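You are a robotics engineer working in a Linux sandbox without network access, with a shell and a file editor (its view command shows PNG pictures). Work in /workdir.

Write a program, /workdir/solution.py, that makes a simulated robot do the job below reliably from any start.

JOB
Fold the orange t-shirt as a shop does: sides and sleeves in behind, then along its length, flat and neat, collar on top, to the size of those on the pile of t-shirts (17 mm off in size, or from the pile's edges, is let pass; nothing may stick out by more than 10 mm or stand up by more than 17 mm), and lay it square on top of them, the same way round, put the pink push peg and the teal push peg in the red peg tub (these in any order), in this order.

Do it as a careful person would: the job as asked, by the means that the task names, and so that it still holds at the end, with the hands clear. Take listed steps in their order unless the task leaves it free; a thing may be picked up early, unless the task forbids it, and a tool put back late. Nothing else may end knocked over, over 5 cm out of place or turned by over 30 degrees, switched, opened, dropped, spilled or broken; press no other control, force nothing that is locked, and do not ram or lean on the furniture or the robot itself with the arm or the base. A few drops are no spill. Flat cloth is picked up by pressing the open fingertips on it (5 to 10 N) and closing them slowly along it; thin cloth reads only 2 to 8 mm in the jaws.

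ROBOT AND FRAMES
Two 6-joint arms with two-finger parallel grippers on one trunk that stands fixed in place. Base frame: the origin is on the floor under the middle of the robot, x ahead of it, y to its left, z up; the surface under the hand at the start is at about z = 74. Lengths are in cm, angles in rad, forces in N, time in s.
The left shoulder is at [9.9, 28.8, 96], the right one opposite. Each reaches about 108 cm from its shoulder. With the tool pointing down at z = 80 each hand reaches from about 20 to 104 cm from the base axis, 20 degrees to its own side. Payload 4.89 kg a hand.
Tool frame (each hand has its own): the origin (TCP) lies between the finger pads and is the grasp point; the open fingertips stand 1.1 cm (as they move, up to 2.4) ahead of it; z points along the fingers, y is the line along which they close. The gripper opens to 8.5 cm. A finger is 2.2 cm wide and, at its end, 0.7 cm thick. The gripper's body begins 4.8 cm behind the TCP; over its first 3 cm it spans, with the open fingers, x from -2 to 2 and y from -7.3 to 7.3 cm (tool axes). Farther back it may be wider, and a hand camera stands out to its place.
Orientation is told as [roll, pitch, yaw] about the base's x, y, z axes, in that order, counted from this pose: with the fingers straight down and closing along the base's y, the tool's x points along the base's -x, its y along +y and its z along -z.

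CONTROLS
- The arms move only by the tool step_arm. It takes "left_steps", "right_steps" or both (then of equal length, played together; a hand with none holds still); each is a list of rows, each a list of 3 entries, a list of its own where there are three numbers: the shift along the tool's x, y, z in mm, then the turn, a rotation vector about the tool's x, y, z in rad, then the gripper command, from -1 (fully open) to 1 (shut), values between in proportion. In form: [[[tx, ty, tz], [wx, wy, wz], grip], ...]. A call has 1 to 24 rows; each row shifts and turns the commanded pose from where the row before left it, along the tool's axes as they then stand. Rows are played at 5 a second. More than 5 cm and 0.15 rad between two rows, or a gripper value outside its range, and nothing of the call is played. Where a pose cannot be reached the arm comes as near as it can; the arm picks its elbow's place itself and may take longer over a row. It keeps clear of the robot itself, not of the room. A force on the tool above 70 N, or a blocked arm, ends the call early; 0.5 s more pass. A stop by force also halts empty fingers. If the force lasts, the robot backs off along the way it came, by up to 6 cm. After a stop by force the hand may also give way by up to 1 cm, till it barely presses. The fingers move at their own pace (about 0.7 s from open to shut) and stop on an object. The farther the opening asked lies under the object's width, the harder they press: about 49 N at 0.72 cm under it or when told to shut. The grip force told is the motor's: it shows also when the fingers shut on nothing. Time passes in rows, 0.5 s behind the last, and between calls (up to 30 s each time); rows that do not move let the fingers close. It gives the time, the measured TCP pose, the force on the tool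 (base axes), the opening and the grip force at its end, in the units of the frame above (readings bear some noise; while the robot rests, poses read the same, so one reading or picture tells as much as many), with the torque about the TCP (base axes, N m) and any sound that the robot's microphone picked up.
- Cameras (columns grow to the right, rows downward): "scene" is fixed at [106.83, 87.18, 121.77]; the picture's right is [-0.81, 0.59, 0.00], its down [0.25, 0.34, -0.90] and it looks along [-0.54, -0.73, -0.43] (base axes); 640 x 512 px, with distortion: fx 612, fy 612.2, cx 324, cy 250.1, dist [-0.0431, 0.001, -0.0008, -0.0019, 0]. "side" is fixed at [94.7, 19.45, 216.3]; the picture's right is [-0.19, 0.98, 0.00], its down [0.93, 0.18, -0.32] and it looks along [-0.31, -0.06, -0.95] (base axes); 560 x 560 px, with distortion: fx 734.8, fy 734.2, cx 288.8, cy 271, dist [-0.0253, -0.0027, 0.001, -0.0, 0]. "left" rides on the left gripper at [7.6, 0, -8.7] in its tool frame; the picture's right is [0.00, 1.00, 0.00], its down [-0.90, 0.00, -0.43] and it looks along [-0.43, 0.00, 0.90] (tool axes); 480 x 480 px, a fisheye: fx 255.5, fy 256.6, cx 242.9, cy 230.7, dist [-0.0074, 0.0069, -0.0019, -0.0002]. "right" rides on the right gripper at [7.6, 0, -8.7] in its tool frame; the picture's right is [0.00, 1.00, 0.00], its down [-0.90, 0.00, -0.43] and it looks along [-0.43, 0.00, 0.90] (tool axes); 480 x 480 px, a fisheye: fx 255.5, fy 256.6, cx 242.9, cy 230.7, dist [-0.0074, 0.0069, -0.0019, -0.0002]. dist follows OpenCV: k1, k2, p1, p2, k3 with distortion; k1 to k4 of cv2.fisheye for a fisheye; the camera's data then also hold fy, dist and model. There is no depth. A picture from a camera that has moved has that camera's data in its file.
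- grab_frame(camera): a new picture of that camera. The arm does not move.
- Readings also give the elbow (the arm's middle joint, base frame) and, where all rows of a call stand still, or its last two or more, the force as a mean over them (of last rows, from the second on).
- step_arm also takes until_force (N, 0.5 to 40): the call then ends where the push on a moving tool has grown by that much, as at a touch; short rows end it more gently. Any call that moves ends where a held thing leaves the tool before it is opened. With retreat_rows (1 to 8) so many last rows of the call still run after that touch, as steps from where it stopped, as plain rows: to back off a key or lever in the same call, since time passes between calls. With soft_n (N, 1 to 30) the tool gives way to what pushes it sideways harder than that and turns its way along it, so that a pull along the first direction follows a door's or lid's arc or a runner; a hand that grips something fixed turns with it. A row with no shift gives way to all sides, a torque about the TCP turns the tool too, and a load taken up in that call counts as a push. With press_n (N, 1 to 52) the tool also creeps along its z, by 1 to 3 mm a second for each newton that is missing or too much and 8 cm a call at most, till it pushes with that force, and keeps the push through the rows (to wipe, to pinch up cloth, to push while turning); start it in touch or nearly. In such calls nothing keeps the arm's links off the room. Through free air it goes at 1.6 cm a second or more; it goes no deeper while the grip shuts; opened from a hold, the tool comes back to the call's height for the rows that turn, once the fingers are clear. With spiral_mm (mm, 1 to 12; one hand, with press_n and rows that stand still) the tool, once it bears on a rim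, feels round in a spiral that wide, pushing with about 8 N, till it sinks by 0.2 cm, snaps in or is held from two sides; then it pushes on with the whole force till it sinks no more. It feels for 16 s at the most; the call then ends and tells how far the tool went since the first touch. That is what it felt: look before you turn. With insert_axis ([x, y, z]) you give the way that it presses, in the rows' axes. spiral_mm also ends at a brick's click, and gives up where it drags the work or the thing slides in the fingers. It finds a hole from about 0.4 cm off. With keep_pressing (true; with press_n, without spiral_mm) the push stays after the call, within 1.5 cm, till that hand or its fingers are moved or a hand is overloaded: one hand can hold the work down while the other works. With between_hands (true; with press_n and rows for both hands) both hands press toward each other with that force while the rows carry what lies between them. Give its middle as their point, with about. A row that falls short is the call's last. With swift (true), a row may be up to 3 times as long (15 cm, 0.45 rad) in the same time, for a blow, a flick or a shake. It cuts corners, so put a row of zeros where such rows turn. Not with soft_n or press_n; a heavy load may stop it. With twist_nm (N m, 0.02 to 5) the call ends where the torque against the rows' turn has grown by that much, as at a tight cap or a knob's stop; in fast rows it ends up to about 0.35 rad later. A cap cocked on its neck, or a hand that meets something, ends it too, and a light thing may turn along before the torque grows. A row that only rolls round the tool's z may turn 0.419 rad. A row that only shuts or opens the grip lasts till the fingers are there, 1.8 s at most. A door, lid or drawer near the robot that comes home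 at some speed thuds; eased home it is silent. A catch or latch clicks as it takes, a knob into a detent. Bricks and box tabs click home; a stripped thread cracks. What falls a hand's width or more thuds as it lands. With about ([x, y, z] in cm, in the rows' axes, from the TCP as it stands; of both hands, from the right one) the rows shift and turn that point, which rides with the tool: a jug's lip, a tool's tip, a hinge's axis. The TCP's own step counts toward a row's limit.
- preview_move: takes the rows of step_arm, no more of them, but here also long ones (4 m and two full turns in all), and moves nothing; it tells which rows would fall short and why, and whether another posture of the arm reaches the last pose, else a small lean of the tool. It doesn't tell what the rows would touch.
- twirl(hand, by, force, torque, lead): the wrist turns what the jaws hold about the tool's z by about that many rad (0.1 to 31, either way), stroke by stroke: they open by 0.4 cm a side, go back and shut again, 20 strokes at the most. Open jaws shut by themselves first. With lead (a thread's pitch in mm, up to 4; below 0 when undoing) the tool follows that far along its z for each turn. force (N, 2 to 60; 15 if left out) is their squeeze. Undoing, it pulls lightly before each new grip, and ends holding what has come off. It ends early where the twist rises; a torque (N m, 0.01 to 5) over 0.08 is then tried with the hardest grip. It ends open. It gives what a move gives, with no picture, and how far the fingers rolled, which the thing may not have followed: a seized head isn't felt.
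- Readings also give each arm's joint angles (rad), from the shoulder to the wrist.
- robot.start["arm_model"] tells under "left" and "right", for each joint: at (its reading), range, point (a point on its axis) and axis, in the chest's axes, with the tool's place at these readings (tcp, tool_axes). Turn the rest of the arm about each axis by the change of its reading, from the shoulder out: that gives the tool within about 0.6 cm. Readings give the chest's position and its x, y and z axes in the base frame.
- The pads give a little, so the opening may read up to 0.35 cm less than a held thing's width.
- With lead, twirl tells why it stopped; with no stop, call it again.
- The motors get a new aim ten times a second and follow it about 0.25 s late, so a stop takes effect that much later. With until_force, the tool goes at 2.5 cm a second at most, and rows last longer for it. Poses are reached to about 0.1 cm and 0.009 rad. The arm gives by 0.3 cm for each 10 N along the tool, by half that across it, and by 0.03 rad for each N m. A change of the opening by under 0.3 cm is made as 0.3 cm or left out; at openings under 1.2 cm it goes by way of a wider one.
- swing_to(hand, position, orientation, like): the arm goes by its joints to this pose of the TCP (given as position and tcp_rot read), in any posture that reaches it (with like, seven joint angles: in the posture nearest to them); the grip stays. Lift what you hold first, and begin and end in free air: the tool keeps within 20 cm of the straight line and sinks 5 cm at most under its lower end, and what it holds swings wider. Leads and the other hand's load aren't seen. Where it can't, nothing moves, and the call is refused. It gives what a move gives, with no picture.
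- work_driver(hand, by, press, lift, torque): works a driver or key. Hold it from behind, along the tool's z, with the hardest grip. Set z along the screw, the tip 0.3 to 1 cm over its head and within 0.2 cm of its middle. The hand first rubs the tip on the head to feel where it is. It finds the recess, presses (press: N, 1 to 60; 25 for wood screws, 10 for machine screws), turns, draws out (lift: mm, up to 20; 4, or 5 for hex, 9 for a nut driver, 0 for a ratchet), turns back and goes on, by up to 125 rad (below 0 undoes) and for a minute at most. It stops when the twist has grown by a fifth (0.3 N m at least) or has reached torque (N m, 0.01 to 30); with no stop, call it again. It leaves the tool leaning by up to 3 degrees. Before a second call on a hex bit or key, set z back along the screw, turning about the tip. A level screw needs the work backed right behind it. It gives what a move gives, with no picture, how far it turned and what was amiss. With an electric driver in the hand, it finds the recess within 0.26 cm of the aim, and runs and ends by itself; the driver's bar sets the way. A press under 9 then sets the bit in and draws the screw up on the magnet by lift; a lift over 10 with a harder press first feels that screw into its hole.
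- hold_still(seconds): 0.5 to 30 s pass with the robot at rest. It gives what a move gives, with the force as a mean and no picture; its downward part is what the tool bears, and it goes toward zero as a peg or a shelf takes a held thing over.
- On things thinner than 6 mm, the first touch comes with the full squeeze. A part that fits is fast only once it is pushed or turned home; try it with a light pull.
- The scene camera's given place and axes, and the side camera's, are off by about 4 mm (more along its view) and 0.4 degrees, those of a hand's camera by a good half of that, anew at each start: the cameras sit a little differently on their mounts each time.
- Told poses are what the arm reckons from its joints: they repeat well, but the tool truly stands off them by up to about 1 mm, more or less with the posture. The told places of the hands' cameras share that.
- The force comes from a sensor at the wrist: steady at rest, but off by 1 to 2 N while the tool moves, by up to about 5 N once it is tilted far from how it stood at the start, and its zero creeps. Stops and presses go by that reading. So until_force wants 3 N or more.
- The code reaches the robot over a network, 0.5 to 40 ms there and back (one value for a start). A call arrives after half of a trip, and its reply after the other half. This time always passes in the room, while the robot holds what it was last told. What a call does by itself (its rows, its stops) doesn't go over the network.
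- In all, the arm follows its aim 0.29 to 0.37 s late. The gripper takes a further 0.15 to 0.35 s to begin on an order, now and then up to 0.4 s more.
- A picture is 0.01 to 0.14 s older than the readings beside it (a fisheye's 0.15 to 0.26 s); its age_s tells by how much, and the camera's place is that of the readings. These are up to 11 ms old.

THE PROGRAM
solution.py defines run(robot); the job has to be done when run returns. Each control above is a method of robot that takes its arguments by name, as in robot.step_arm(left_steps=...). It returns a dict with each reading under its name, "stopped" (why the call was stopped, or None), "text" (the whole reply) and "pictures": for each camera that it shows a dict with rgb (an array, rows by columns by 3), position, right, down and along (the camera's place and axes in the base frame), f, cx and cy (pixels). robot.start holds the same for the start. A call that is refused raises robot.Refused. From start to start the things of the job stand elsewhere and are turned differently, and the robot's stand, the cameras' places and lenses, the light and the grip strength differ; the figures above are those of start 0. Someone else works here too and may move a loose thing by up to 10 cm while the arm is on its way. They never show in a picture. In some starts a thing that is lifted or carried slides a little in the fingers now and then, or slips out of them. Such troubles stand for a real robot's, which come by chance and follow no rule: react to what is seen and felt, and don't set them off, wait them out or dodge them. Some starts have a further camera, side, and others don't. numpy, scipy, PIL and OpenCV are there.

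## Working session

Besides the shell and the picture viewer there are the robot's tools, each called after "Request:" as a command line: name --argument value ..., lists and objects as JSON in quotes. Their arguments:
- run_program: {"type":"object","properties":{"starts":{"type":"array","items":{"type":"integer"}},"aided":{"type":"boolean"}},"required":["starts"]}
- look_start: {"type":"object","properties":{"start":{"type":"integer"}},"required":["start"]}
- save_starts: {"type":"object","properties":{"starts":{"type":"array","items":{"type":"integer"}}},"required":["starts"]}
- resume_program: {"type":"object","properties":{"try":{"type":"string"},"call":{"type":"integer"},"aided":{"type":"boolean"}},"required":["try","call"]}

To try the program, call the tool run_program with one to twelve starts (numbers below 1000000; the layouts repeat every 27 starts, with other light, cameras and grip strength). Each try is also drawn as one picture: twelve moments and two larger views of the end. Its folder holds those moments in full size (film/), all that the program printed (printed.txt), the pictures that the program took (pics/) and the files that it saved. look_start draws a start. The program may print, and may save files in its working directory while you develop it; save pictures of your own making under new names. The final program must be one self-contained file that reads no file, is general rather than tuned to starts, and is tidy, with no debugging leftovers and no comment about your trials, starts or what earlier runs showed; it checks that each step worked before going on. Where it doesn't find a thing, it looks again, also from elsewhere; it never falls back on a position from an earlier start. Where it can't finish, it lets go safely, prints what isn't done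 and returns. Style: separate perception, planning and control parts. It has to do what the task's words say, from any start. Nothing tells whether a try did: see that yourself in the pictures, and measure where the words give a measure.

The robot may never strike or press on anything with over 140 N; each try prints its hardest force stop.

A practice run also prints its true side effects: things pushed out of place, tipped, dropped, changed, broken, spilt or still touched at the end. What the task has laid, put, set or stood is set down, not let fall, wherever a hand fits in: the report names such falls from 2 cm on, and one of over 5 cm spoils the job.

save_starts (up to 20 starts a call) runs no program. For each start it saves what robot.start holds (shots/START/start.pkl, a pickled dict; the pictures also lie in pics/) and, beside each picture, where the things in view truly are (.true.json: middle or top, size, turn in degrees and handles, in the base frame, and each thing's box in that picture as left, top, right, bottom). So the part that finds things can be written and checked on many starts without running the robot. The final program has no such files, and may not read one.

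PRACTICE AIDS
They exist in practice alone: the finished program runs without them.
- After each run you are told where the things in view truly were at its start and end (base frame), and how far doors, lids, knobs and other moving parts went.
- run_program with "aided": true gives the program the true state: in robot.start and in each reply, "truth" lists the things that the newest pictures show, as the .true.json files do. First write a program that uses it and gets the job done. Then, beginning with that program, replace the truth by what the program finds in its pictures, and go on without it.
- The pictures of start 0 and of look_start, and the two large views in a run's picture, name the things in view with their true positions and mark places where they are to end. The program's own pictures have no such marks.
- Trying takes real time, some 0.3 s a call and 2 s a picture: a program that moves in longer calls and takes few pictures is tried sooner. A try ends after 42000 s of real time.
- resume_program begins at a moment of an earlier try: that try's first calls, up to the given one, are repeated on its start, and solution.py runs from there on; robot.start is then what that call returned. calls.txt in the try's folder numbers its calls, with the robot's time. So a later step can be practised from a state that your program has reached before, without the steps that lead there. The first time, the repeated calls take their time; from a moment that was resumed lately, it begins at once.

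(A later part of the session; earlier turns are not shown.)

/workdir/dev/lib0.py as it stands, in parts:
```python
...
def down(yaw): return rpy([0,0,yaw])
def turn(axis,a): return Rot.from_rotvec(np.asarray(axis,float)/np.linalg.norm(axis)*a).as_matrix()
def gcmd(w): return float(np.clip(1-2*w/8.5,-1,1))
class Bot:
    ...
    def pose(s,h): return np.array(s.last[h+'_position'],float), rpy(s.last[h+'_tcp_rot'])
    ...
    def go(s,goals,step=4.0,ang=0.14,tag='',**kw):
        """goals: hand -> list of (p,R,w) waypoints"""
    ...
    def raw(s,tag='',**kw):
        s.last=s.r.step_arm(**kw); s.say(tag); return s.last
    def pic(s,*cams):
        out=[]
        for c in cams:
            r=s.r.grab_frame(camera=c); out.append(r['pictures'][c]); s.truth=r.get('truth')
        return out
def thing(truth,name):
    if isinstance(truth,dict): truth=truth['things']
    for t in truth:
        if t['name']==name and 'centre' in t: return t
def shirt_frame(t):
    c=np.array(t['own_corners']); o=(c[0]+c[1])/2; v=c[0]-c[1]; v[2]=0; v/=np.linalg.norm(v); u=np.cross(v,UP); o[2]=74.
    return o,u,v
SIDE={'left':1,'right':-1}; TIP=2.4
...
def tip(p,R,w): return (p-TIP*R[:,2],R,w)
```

Request:
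run_program --starts '[25]' --aided true

```text
start 25: the program ran to its end; ended at 2 s after 33 calls; force stops 0; side effects: none; picture: runs/005_start25/film.png
truly, at the start (base frame, cm): orange t-shirt middle [70.6, 2.0, 74.2], its own corners (two of the hem, then the upper outer ends) [[45.1, 14.8, 74.2], [50.3, -18.1, 74.2], [85.9, -21.1, 74.3], [78.0, 28.7, 74.3]], the middle of its top edge [90.6, 5.2, 74.2], 100% lying open; pink push peg middle [64.9, 44.3, 74.8], turned 128.0 degrees; red peg tub top [59.6, 26.4, 74.4], turned -89.0 degrees; teal push peg middle [48.1, -37.8, 74.8], turned 18.0 degrees; red peg tub middle [59.6, 26.4, 76.5], turned -89.0 degrees; folded blue t-shirt middle [68.7, -42.5, 79.2], turned -93.0 degrees; folded yellow t-shirt middle [69.2, -42.2, 77.1], turned -92.0 degrees; folded green t-shirt middle [68.6, -43.0, 75.0], turned -95.0 degrees
truly, at the end (base frame, cm): orange t-shirt middle [70.6, 2.0, 74.2], its own corners (two of the hem, then the upper outer ends) [[45.1, 14.8, 74.2], [50.3, -18.1, 74.2], [85.9, -21.1, 74.3], [78.0, 28.7, 74.3]], the middle of its top edge [90.6, 5.2, 74.2], 100% lying open; pink push peg middle [64.9, 44.3, 74.8], turned 128.0 degrees; red peg tub top [59.6, 26.4, 74.4], turned -89.0 degrees; teal push peg middle [48.1, -37.8, 74.8], turned 18.0 degrees; red peg tub middle [59.6, 26.4, 76.5], turned -89.0 degrees; folded blue t-shirt middle [68.7, -42.5, 79.2], turned -93.0 degrees; folded yellow t-shirt middle [69.2, -42.2, 77.1], turned -92.0 degrees; folded green t-shirt middle [68.6, -43.0, 75.0], turned -95.0 degrees
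68 75 0 | every row is in reach
6.3 0.2 1 68 98 0.6 | every row is in reach
6.3 0.2 1 42 75.5 0.6 | every row is in reach
6.3 0.2 1 42 75.5 0.3 | every row is in reach
6.3 0.2 -1 68 75 0 | every row is in reach
6.3 0.2 -1 68 98 0.6 | every row is in reach
6.3 0.2 -1 42 75.5 0.6 | every row is in reach
6.3 0.2 -1 42 75.5 0.3 | every row is in reach
6.3 0.4 1 68 75 0 | every row is in reach
6.3 0.4 1 68 98 0.6 | every row is in reach
6.3 0.4 1 42 75.5 0.6 | left hand would fall short: row 1 (row 1: the arm would meet the robot's body; short by 0.8 cm and 0.035 rad; another posture of the arm reaches the last pose) right hand would fall short: row 1 (row 1: the arm would meet the robot's body; short by 0.8 cm and 
6.3 0.4 1 42 75.5 0.3 | every row is in reach
6.3 0.4 -1 68 75 0 | every row is in reach
6.3 0.4 -1 68 98 0.6 | every row is in reach
6.3 0.4 -1 42 75.5 0.6 | left hand would fall short: row 1 (row 1: the arm would meet the robot's body; short by 0.8 cm and 0.035 rad; another posture of the arm reaches the last pose) right hand would fall short: row 1 (row 1: the arm would meet the robot's body; short by 0.8 cm and 
6.3 0.4 -1 42 75.5 0.3 | every row is in reach
 t=2.0  | l [54.96, 45.07, 104.99] [-0.002, -0.003, 0.0] F[0.0, -0.1, 0.0] w8.50 g0 | r [52.5, -19.62, 104.98] [0.0, 0.0, 0.0] F[0.1, -0.2, 0.1] w8.50 g0
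40 10 0.8 1 | every row is in reach
40 10 0.8 -1 | every row is in reach
40 10 1.05 1 | right hand would fall short: row 2 (row 2: the arm would meet the robot's body; short by 3.9 cm and 0.0 rad; no clear posture reaches the last pose from here; it does with the tool turned by [-0.122, 0.0, -0.227] rad about the base axes)
40 10 1.05 -1 | right hand would fall short: row 2 (row 2: the arm would meet the robot's body; short by 3.9 cm and 0.0 rad; no clear posture reaches the last pose from here; it does with the tool turned by [0.0, 0.262, 0.0] rad about the base axes)
40 -15 0.8 1 | every row is in reach
40 -15 0.8 -1 | every row is in reach
40 -15 1.05 1 | right hand would fall short: row 2 (row 2: the arm would meet the robot's body; short by 6.1 cm and 0.0 rad; no clear posture reaches the last pose from here; it does with the tool turned by [-0.087, 0.192, -0.157] rad about the base axes)
40 -15 1.05 -1 | right hand would fall short: row 2 (row 2: the arm would meet the robot's body; short by 6.1 cm and 0.0 rad; no clear posture reaches the last pose from here; it does with the tool turned by [0.0, 0.262, 0.0] rad about the base axes)
```

```bash
cd /workdir; cut -c1-330 runs/005*/printed.txt | head -28
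```

```text
{'stopped': None, 'text': 'every row is in reach', 'every row is in reach': '', 'truth': [{'name': 'orange t-shirt', 'centre': [70.6, 2.0, 74.2], 'corners': [[85.9, -21.1, 74.3], [78.0, 28.7, 74.3], [45.1, 14.8, 74.2], [50.3, -18.1, 74.2]], 'top_z': 74.8, 'own_corners': [[45.1, 14.8, 74.2], [50.3, -18.1, 74.2], [85.9, -21.1, 74.
6.3 0 1 68 75 0 | every row is in reach
6.3 0 1 68 98 0.6 | every row is in reach
6.3 0 1 42 75.5 0.6 | every row is in reach
6.3 0 1 42 75.5 0.3 | every row is in reach
6.3 0 -1 68 75 0 | every row is in reach
6.3 0 -1 68 98 0.6 | every row is in reach
6.3 0 -1 42 75.5 0.6 | every row is in reach
6.3 0 -1 42 75.5 0.3 | every row is in reach
6.3 0.2 1 68 75 0 | every row is in reach
6.3 0.2 1 68 98 0.6 | every row is in reach
6.3 0.2 1 42 75.5 0.6 | every row is in reach
6.3 0.2 1 42 75.5 0.3 | every row is in reach
6.3 0.2 -1 68 75 0 | every row is in reach
6.3 0.2 -1 68 98 0.6 | every row is in reach
6.3 0.2 -1 42 75.5 0.6 | every row is in reach
6.3 0.2 -1 42 75.5 0.3 | every row is in reach
6.3 0.4 1 68 75 0 | every row is in reach
6.3 0.4 1 68 98 0.6 | every row is in reach
6.3 0.4 1 42 75.5 0.6 | left hand would fall short: row 1 (row 1: the arm would meet the robot's body; short by 0.8 cm and 0.035 rad; another posture of the arm reaches the last pose) right hand would fall short: row 1 (row 1: the arm would meet the robot's body; short by 0.8 cm and 
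6.3 0.4 1 42 75.5 0.3 | every row is in reach
6.3 0.4 -1 68 75 0 | every row is in reach
6.3 0.4 -1 68 98 0.6 | every row is in reach
6.3 0.4 -1 42 75.5 0.6 | left hand would fall short: row 1 (row 1: the arm would meet the robot's body; short by 0.8 cm and 0.035 rad; another posture of the arm reaches the last pose) right hand would fall short: row 1 (row 1: the arm would meet the robot's body; short by 0.8 cm and 
6.3 0.4 -1 42 75.5 0.3 | every row is in reach
 t=2.0  | l [54.96, 45.07, 104.99] [-0.002, -0.003, 0.0] F[0.0, -0.1, 0.0] w8.50 g0 | r [52.5, -19.62, 104.98] [0.0, 0.0, 0.0] F[0.1, -0.2, 0.1] w8.50 g0
40 10 0.8 1 | every row is in reach
40 10 0.8 -1 | every row is in reach
```

```bash
cd /workdir; cat > dev/e3.py <<'EOF'
def run(robot):
    b=Bot(robot); X=np.array([1.,0,0]); Y=np.array([0,1.,0])
    def G(gap,lean,x,y,z,r): return {h:tip(np.array([x,y+s*gap,z]),turn(Y,-r)@turn(X,-s*lean)@down(-s*np.pi/2),0) for h,s in SIDE.items()}
    b.go(G(22,0,65,0,90,0),tag='a')
    for lean in(.3,.15,0):
        b.go(G(6,lean,65,0,90,0),tag='lean%g'%lean)
        b.go(G(6,lean,75,8,98,.6),tag=' b')
        b.go(G(6,lean,50,-10,82,.6),tag=' c')
    b.pic('scene','side')
EOF
cat dev/lib0.py dev/e3.py > solution.py
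```

```text
(no output)
```

Request:
run_program --starts '[25]'

```text
start 25: the program ran to its end; ended at 24 s after 12 calls; force stops 0; side effects: none; picture: runs/006_start25/film.png
truly, at the start (base frame, cm): orange t-shirt middle [70.6, 2.0, 74.2], its own corners (two of the hem, then the upper outer ends) [[45.1, 14.8, 74.2], [50.3, -18.1, 74.2], [85.9, -21.1, 74.3], [78.0, 28.7, 74.3]], the middle of its top edge [90.6, 5.2, 74.2], 100% lying open; pink push peg middle [64.9, 44.3, 74.8], turned 128.0 degrees; red peg tub top [59.6, 26.4, 74.4], turned -89.0 degrees; teal push peg middle [48.1, -37.8, 74.8], turned 18.0 degrees; red peg tub middle [59.6, 26.4, 76.5], turned -89.0 degrees; folded blue t-shirt middle [68.7, -42.5, 79.2], turned -93.0 degrees; folded yellow t-shirt middle [69.2, -42.2, 77.1], turned -92.0 degrees; folded green t-shirt middle [68.6, -43.0, 75.0], turned -95.0 degrees
truly, at the end (base frame, cm): orange t-shirt middle [70.6, 2.0, 74.2], its own corners (two of the hem, then the upper outer ends) [[45.1, 14.8, 74.2], [50.3, -18.1, 74.2], [85.9, -21.1, 74.3], [78.0, 28.7, 74.3]], the middle of its top edge [90.6, 5.2, 74.2], 100% lying open; pink push peg middle [64.9, 44.3, 74.8], turned 128.0 degrees; red peg tub top [59.6, 26.4, 74.4], turned -89.0 degrees; teal push peg middle [48.1, -37.8, 74.8], turned 18.0 degrees; red peg tub middle [59.6, 26.4, 76.5], turned -89.0 degrees; folded yellow t-shirt middle [69.2, -42.2, 77.1], turned -92.0 degrees; folded blue t-shirt middle [68.7, -42.5, 79.2], turned -93.0 degrees; folded green t-shirt middle [68.6, -43.0, 75.0], turned -95.0 degrees
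a t=3.1  | l [65.02, 22.02, 92.38] [0.002, 0.002, -1.574] F[-0.5, 0.2, -0.1] w0.00 g40 | r [64.99, -22.0, 92.36] [0.002, 0.002, 1.571] F[-0.3, -0.3, -0.1] w0.00 g36
lean0.3 t=4.5  | l [65.02, 6.68, 92.3] [-0.003, -0.298, -1.566] F[0.1, 0.0, -0.1] w0.00 g41 | r [65.01, -6.68, 92.34] [0.0, -0.295, 1.569] F[-0.3, 0.5, -0.9] w0.00 g36
 b t=6.2  | l [73.68, 14.78, 99.93] [0.62, -0.253, -1.746] F[0.3, -0.5, -0.2] w0.00 g41 | r [73.68, 1.26, 99.97] [-0.625, -0.25, 1.749] F[1.2, -0.1, -1.9] w0.00 g36
 c t=8.6  | l [48.77, -3.31, 83.75] [0.627, -0.246, -1.742] F[-0.1, 0.0, -0.2] w0.00 g41 | r [48.65, -16.64, 83.86] [-0.626, -0.248, 1.74] F[1.6, -0.2, -1.5] w0.00 g36
lean0.15 t=10.6  | l [65.08, 6.32, 92.35] [-0.002, -0.149, -1.573] F[0.4, 0.2, -0.3] w0.00 g41 | r [65.06, -6.31, 92.27] [0.002, -0.15, 1.572] F[0.2, 0.1, -0.6] w0.00 g36
 b t=13.1  | l [73.68, 14.28, 99.97] [0.604, -0.126, -1.657] F[0.0, -0.3, -0.1] w0.00 g42 | r [73.64, 1.6, 100.0] [-0.602, -0.126, 1.651] F[1.3, -0.2, -1.5] w0.00 g36
 c t=16.4  | l [48.72, -3.57, 83.89] [0.606, -0.122, -1.655] F[0.6, -0.5, 0.0] w0.00 g42 | r [48.74, -16.46, 83.97] [-0.602, -0.12, 1.66] F[1.5, 0.2, -1.1] w0.00 g36
lean0 t=19.0  | l [64.89, 5.9, 92.35] [0.003, 0.002, -1.57] F[-0.2, -0.1, -0.2] w0.00 g41 | r [65.01, -5.99, 92.44] [-0.005, -0.002, 1.567] F[0.0, 0.0, 0.1] w0.00 g36
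 b t=20.9  | l [73.7, 14.02, 100.04] [0.597, 0.002, -1.566] F[0.2, -0.8, -0.4] w0.00 g41 | r [73.61, 1.98, 100.06] [-0.593, 0.0, 1.571] F[1.2, -0.9, -0.8] w0.00 g36
 c t=24.1  | l [48.63, -3.85, 84.0] [0.599, 0.0, -1.574] F[0.1, -0.1, -0.3] w0.00 g41 | r [48.74, -16.07, 83.79] [-0.604, 0.002, 1.572] F[1.2, -0.5, -0.9] w0.00 g36
```

```bash
cd /workdir; cat > dev/fold0.py <<'EOF'
OTHER={'left':'right','right':'left'}; T0=time.time()
def pinch(b,hands,w0,shift=None,force=7,n=6):
    Z=[[0,0,0],[0,0,0]]
    b.raw('press',**{h+'_steps':[Z+[gcmd(w0)]]*5 for h in hands},press_n=force)
    ws=list(np.linspace(w0,1.4,n)[1:])+[0.35,0,0]; rows={}
    for h in hands:
        R=b.pose(h)[1]; prev=w0; rr=[]
        for w in ws:
            d=(shift[h] if shift else np.zeros(3))*(prev-max(w,.35))/(w0-.35); prev=max(w,.35)
            rr.append([(R.T@d*10+[0.02,0,0]).tolist(),[0,0,0],gcmd(w if w>1 else 0)])
        rows[h+'_steps']=rr; b.w[h]=0
    b.raw('pinch',**rows,press_n=force)
def show(b,tag,F,*cams):
    import pickle
    ps=b.pic(*cams); o,u,v=F
    for c,p in zip(cams,ps):
        cv2.imwrite(f'x_{tag}_{c}.png',p['rgb'][...,::-1]); json.dump({k:(x.tolist() if hasattr(x,'tolist') else x) for k,x in p.items() if k!='rgb'},open(f'x_{tag}_{c}.json','w'))
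    t=thing(b.truth,'orange t-shirt'); L=lambda q:[round(float((np.array(q)-o)@e),1) for e in(u,v,UP)]
    if t: print('#',tag,'T%d'%(time.time()-T0),'own',[L(q) for q in t['own_corners']],'cor',[L(q) for q in t['corners']],'neck',L(t['neck']),'mid',L(t['centre']),'top %.1f'%(t['top_z']-o[2]),t['lies_open'],{k:x for k,x in t.items() if k not in('name','centre','corners','top_z','own_corners','lies_open','neck')})
    return t
def seqs(f,l):
    l=[f(*x) for x in l]; return {k:[x[k] for x in l] for k in l[0]}
def side_fold(b,F,h,tag,a=9.6,w0=3.2,roll=.5,nroll=.3,pitch=0,H=16,D=15,over=1.5,slack=0,uf=40,un=2,pull=0):
    o,u,v=F; sg=SIDE[h]; yaw=np.arctan2(u[1],u[0]); n=OTHER[h]
    P=lambda a_,c,z:o+a_*u+sg*c*v+z*UP
    def both(c,z,r,w,e=0):
        return {h:tip(P(uf+e*pull,c,z+1.1*np.sin(pitch)),turn(u,-sg*r*roll)@turn(v,-pitch)@down(yaw),w),n:tip(P(un-e*pull,c,z),turn(u,-sg*r*nroll)@down(yaw),w)}
    b.go(seqs(both,[(a,12,0,w0),(a,.6,0,w0)]),tag='above')
    s=(w0-.35)/2
    pinch(b,[h,n],w0,{k:-sg*v*s for k in SIDE})
    c=a-s
    b.go(seqs(both,[(c-.12*D,.3*H,.3,0,1),(c-.35*D,.62*H,.6,0,1),(c-.65*D,.87*H,1,0,1),(c-D,H,1,0,1)]),step=3,tag='lift'); show(b,tag+'1',F,'left','right','scene','side')
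    b.go(seqs(both,[(c-D,H-2.5,1,0,1),(c-7-slack,7,1,0,1)]),step=2.,tag='lay'); show(b,tag+'2',F,'scene','side')
    b.go(seqs(both,[(c-2.5-slack,2.5,1,0,1),(c-.5,1.4,1,0,1),(c+over,1.3,1,0,1)]),step=1.6,tag='lay'); show(b,tag+'3',F,'side')
    c+=over
    b.go(seqs(both,[(c,1.4,1,2,1),(c+.05,1.45,1,2,1),(c+.1,1.5,1,2,1),(c+2,4,1,2,1),(c+3,9,.7,2,1)]),step=3,tag='open')
    b.go({h:(P(14,20,28),down(yaw),8.5),n:(P(10,-16,28),down(yaw),8.5)},step=4.8,tag='park'); return show(b,tag+'4',F,'left','right','scene','side')
def frame_from_side(t,sg):
    c=np.array(t['own_corners']); hem,sl=(c[0],c[3]) if sg>0 else (c[1],c[2])
    d=sl-hem; yaw=np.arctan2(d[1],d[0])-sg*np.arctan2(8.6,34.7)
    u=np.array([np.cos(yaw),np.sin(yaw),0]); v=np.cross(UP,u); o=hem-sg*16.65*v; o[2]=74
    return o,u,v
def frame_panel(t,F):
    c=np.array(sorted(t['corners'],key=lambda q:q@F[1])); o=(c[0]+c[1])/2; o[2]=74
    d=(c[2]+c[3])/2-o; d[2]=0; u=d/np.linalg.norm(d); return o,u,np.cross(UP,u)
def cross(F,h,a,c,z,r,w,lean=0):
    o,u,v=F; s=SIDE[h]; yaw=np.arctan2(u[1],u[0])
    return tip(o+a*u+c*v+z*UP,turn(v,-r)@turn(u,-s*lean)@down(yaw-s*np.pi/2),w)
def on_pile(b,F,PF,depth,tilt=.7):
    o,u,v=F; w=b.w['right']
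    f=lambda a,z,r=tilt,w=0:{'right':cross(PF,'right',a,0,z,r,w)}
    b.go(seqs(f,[(21,25,.5)]),step=4,tag='carry'); show(b,'P1',PF,'left','right','scene','side')
    b.go(seqs(f,[(21,19.5),(depth+9,8)]),step=2.2,tag='lay'); show(b,'P2',PF,'scene','side')
    b.go(seqs(f,[(depth+3.5,3),(depth+1.5,1.8),(depth,1.6)]),step=1.8,tag='lay'); show(b,'P3',PF,'right','scene','side')
    b.go(seqs(f,[(depth,1.6,tilt,2.6),(depth-.05,1.65,tilt,2.6),(depth-.1,1.7,tilt,2.6),(depth-3,3.5,tilt,2.6),(depth-4,9,tilt,2.6)]),step=2.5,tag='open')
    b.go({'right':(PF[0]+6*PF[1]+26*UP,down(np.arctan2(PF[1][1],PF[1][0]))@turn([0,1,0],-.3),8.5)},step=4.8,tag='park'); show(b,'P4',PF,'left','right','scene','side')
EOF
cat > dev/e4.py <<'EOF'
VAR={ # left start x: pile, edge, side params, mode
52.04:((72.5,-42,-20),45.8,dict(over=1.5),'pinch'),
50.0:((65.6,-40.3,30),40.8,dict(over=3),'slide'),
51.73:((72.8,-46.8,20),40.8,dict(over=1.5,slack=1),'one'),
55.46:((76.8,-43.2,31),45.8,dict(over=1.5,roll=.7,nroll=.5),'edge'),
65.24:((69.5,-47.5,8),45.8,dict(over=1.5,roll=.3,nroll=0,pull=.3),'slide'),
69.34:((70.5,-43.4,-20),40.8,dict(over=1.5,slack=-1,uf=40.6),'pinch'),
}
def run(robot):
    b=Bot(robot); pile,edge,kw,mode=VAR[robot.start['left_position'][0]]
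    F=shirt_frame(thing(robot.start['truth'],'orange t-shirt'))
    t=side_fold(b,F,'left','A',pitch=0 if F[0][0]<50.5 else .2,**kw)
    F=frame_from_side(t,-1); kw=dict(kw,over=kw['over']*.67)
    t=side_fold(b,F,'right','B',pitch=.3,**kw)
    F=frame_panel(t,F); o,u,v=F; print(F)
    b.go({'right':(np.array([pile[0]-8,pile[1],105.]),None,8.5)},step=4.8); b.pic('right'); p=thing(b.truth,'folded blue t-shirt'); print(p)
    y=np.radians(p['yaw']+90); pu=np.array([np.cos(y),np.sin(y),0]); PF=(np.array([*p['centre'][:2],80.2])-11.45*pu,pu,np.cross(UP,pu))
    um=21.3; w0=4; g=6
    if mode=='one':
        w0=5; f=lambda a,z,r,w:{'right':cross(F,'right',a,0,z,r,w)}; hands=['right']
    else:
        f=lambda a,z,r,w,l=0:{h:cross(F,h,a,s*g,z,r,w,l) for h,s in SIDE.items()}; hands=list(SIDE)
    b.go(seqs(f,[(um,14,0,w0),(um,1.,0,w0)]),step=4.8,tag='above'); pinch(b,hands,w0); show(b,'C0',F,'left','right','scene','side')
    b.go(seqs(f,[(um+1,8,.1,0),(um+3,23,.3,0)]),step=2.6,tag='lift'); show(b,'C1',F,'left','right','scene','side')
    if mode=='one':
        b.go(seqs(f,[(um+3,31,.4,0)]),tag='up'); on_pile(b,F,PF,1.8); return
    e=1.
    if mode=='edge':
        F=(np.array([edge-2.5-e,o[1],74]),np.array([1.,0,0]),np.array([0,1.,0])); o,u,v=F
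    b.go(seqs(f,[(e+22,22.5,.4,0),(e+22,19,.5,0),(e+9,7,.6,0)]),step=2.4,tag='lay'); show(b,'C2',F,'scene','side')
    if mode=='slide':
        b.go(seqs(f,[(e+4,4,.6,0),(e+2,3.5,.6,0)]),step=2,tag='lay')
        L=lambda c,w,l,a=e+2,z=3.5:{'left':cross(F,'left',e+2,g,3.5,.6,0,min(2*l,.3)),'right':cross(F,'right',a,c,z,.6,w,l)}
        b.go(seqs(L,[(-g,3.4,.05),(-g,3.4,.1),(-g,3.4,.15),(0,3.4,.15,e+2.5,2.8)]),step=2,tag='slide'); show(b,'C3',F,'left','right','scene','side')
        b.go(seqs(L,[(0,1.6,.15,e+2.5,2.8),(0,0,.15,e+2.5,2.8)]),tag='shut')
        b.go({'left':[cross(F,'left',e+2,g,3.5,.6,3,.3),cross(F,'left',e+2,g+.1,3.5,.6,3,.3),cross(F,'left',e-1,g+3,8,.6,3,.3),cross(F,'left',e,g+14,18,.3,3,.3)]},tag='free'); show(b,'C4',F,'left','right','scene','side')
        a0=e+2.5; depth=2.2
    else:
        b.go(seqs(f,[(e+3.5,2.8,.6,0),(e+1.5,1.8,.6,0),(e,1.7,.6,0)]),step=1.8,tag='lay')
        b.go(seqs(f,[(e,1.7,.6,2.6),(e-.05,1.75,.6,2.6),(e-.1,1.8,.6,2.6),(e-2.5,4,.6,2.6),(e-2,10,.4,2.6)]),step=3,tag='open')
        yaw=np.arctan2(u[1],u[0])
        b.go({'left':(o+2*u+20*v+24*UP,down(yaw-.8),8.5),'right':cross(F,'right',6,-5,22,0,8.5)},step=4.8,tag='park'); t=show(b,'C4',F,'left','right','scene','side')
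        F=frame_panel(t,F); f=lambda a,z,r,w:{'right':cross(F,'right',a,0,z,r,w)}
        if mode=='pinch':
            b.go(seqs(f,[(1.2,8,.15,5),(1.2,1.8,.15,5)]),tag='above'); pinch(b,['right'],5,n=8); a0=1.2; depth=2
        else:
            b.go(seqs(f,[(-5,6,.8,6),(-1,1.5,.8,6),(3.2,1.2,.8,6)]),step=3,tag='above')
            b.go(seqs(f,[(2.2,.3,.8,3.5),(1.8,-.1,.8,1.5),(1.8,-.1,.8,0)]),step=1,tag='shut'); a0=1.8; depth=2
        show(b,'C5',F,'left','right','scene','side')
    f=lambda a,z,r,w:{'right':cross(F,'right',a,0,z,r,w)}
    b.go(seqs(f,[(a0+3,8,.5,0),(a0+16,23,.4,0),(a0+18,31,.4,0)]),step=3,tag='lift'); show(b,'C6',F,'left','right','scene','side')
    on_pile(b,F,PF,depth)
EOF
cat dev/lib0.py dev/fold0.py dev/e4.py > solution.py; python3 -m py_compile solution.py
```

```text
(no output)
```

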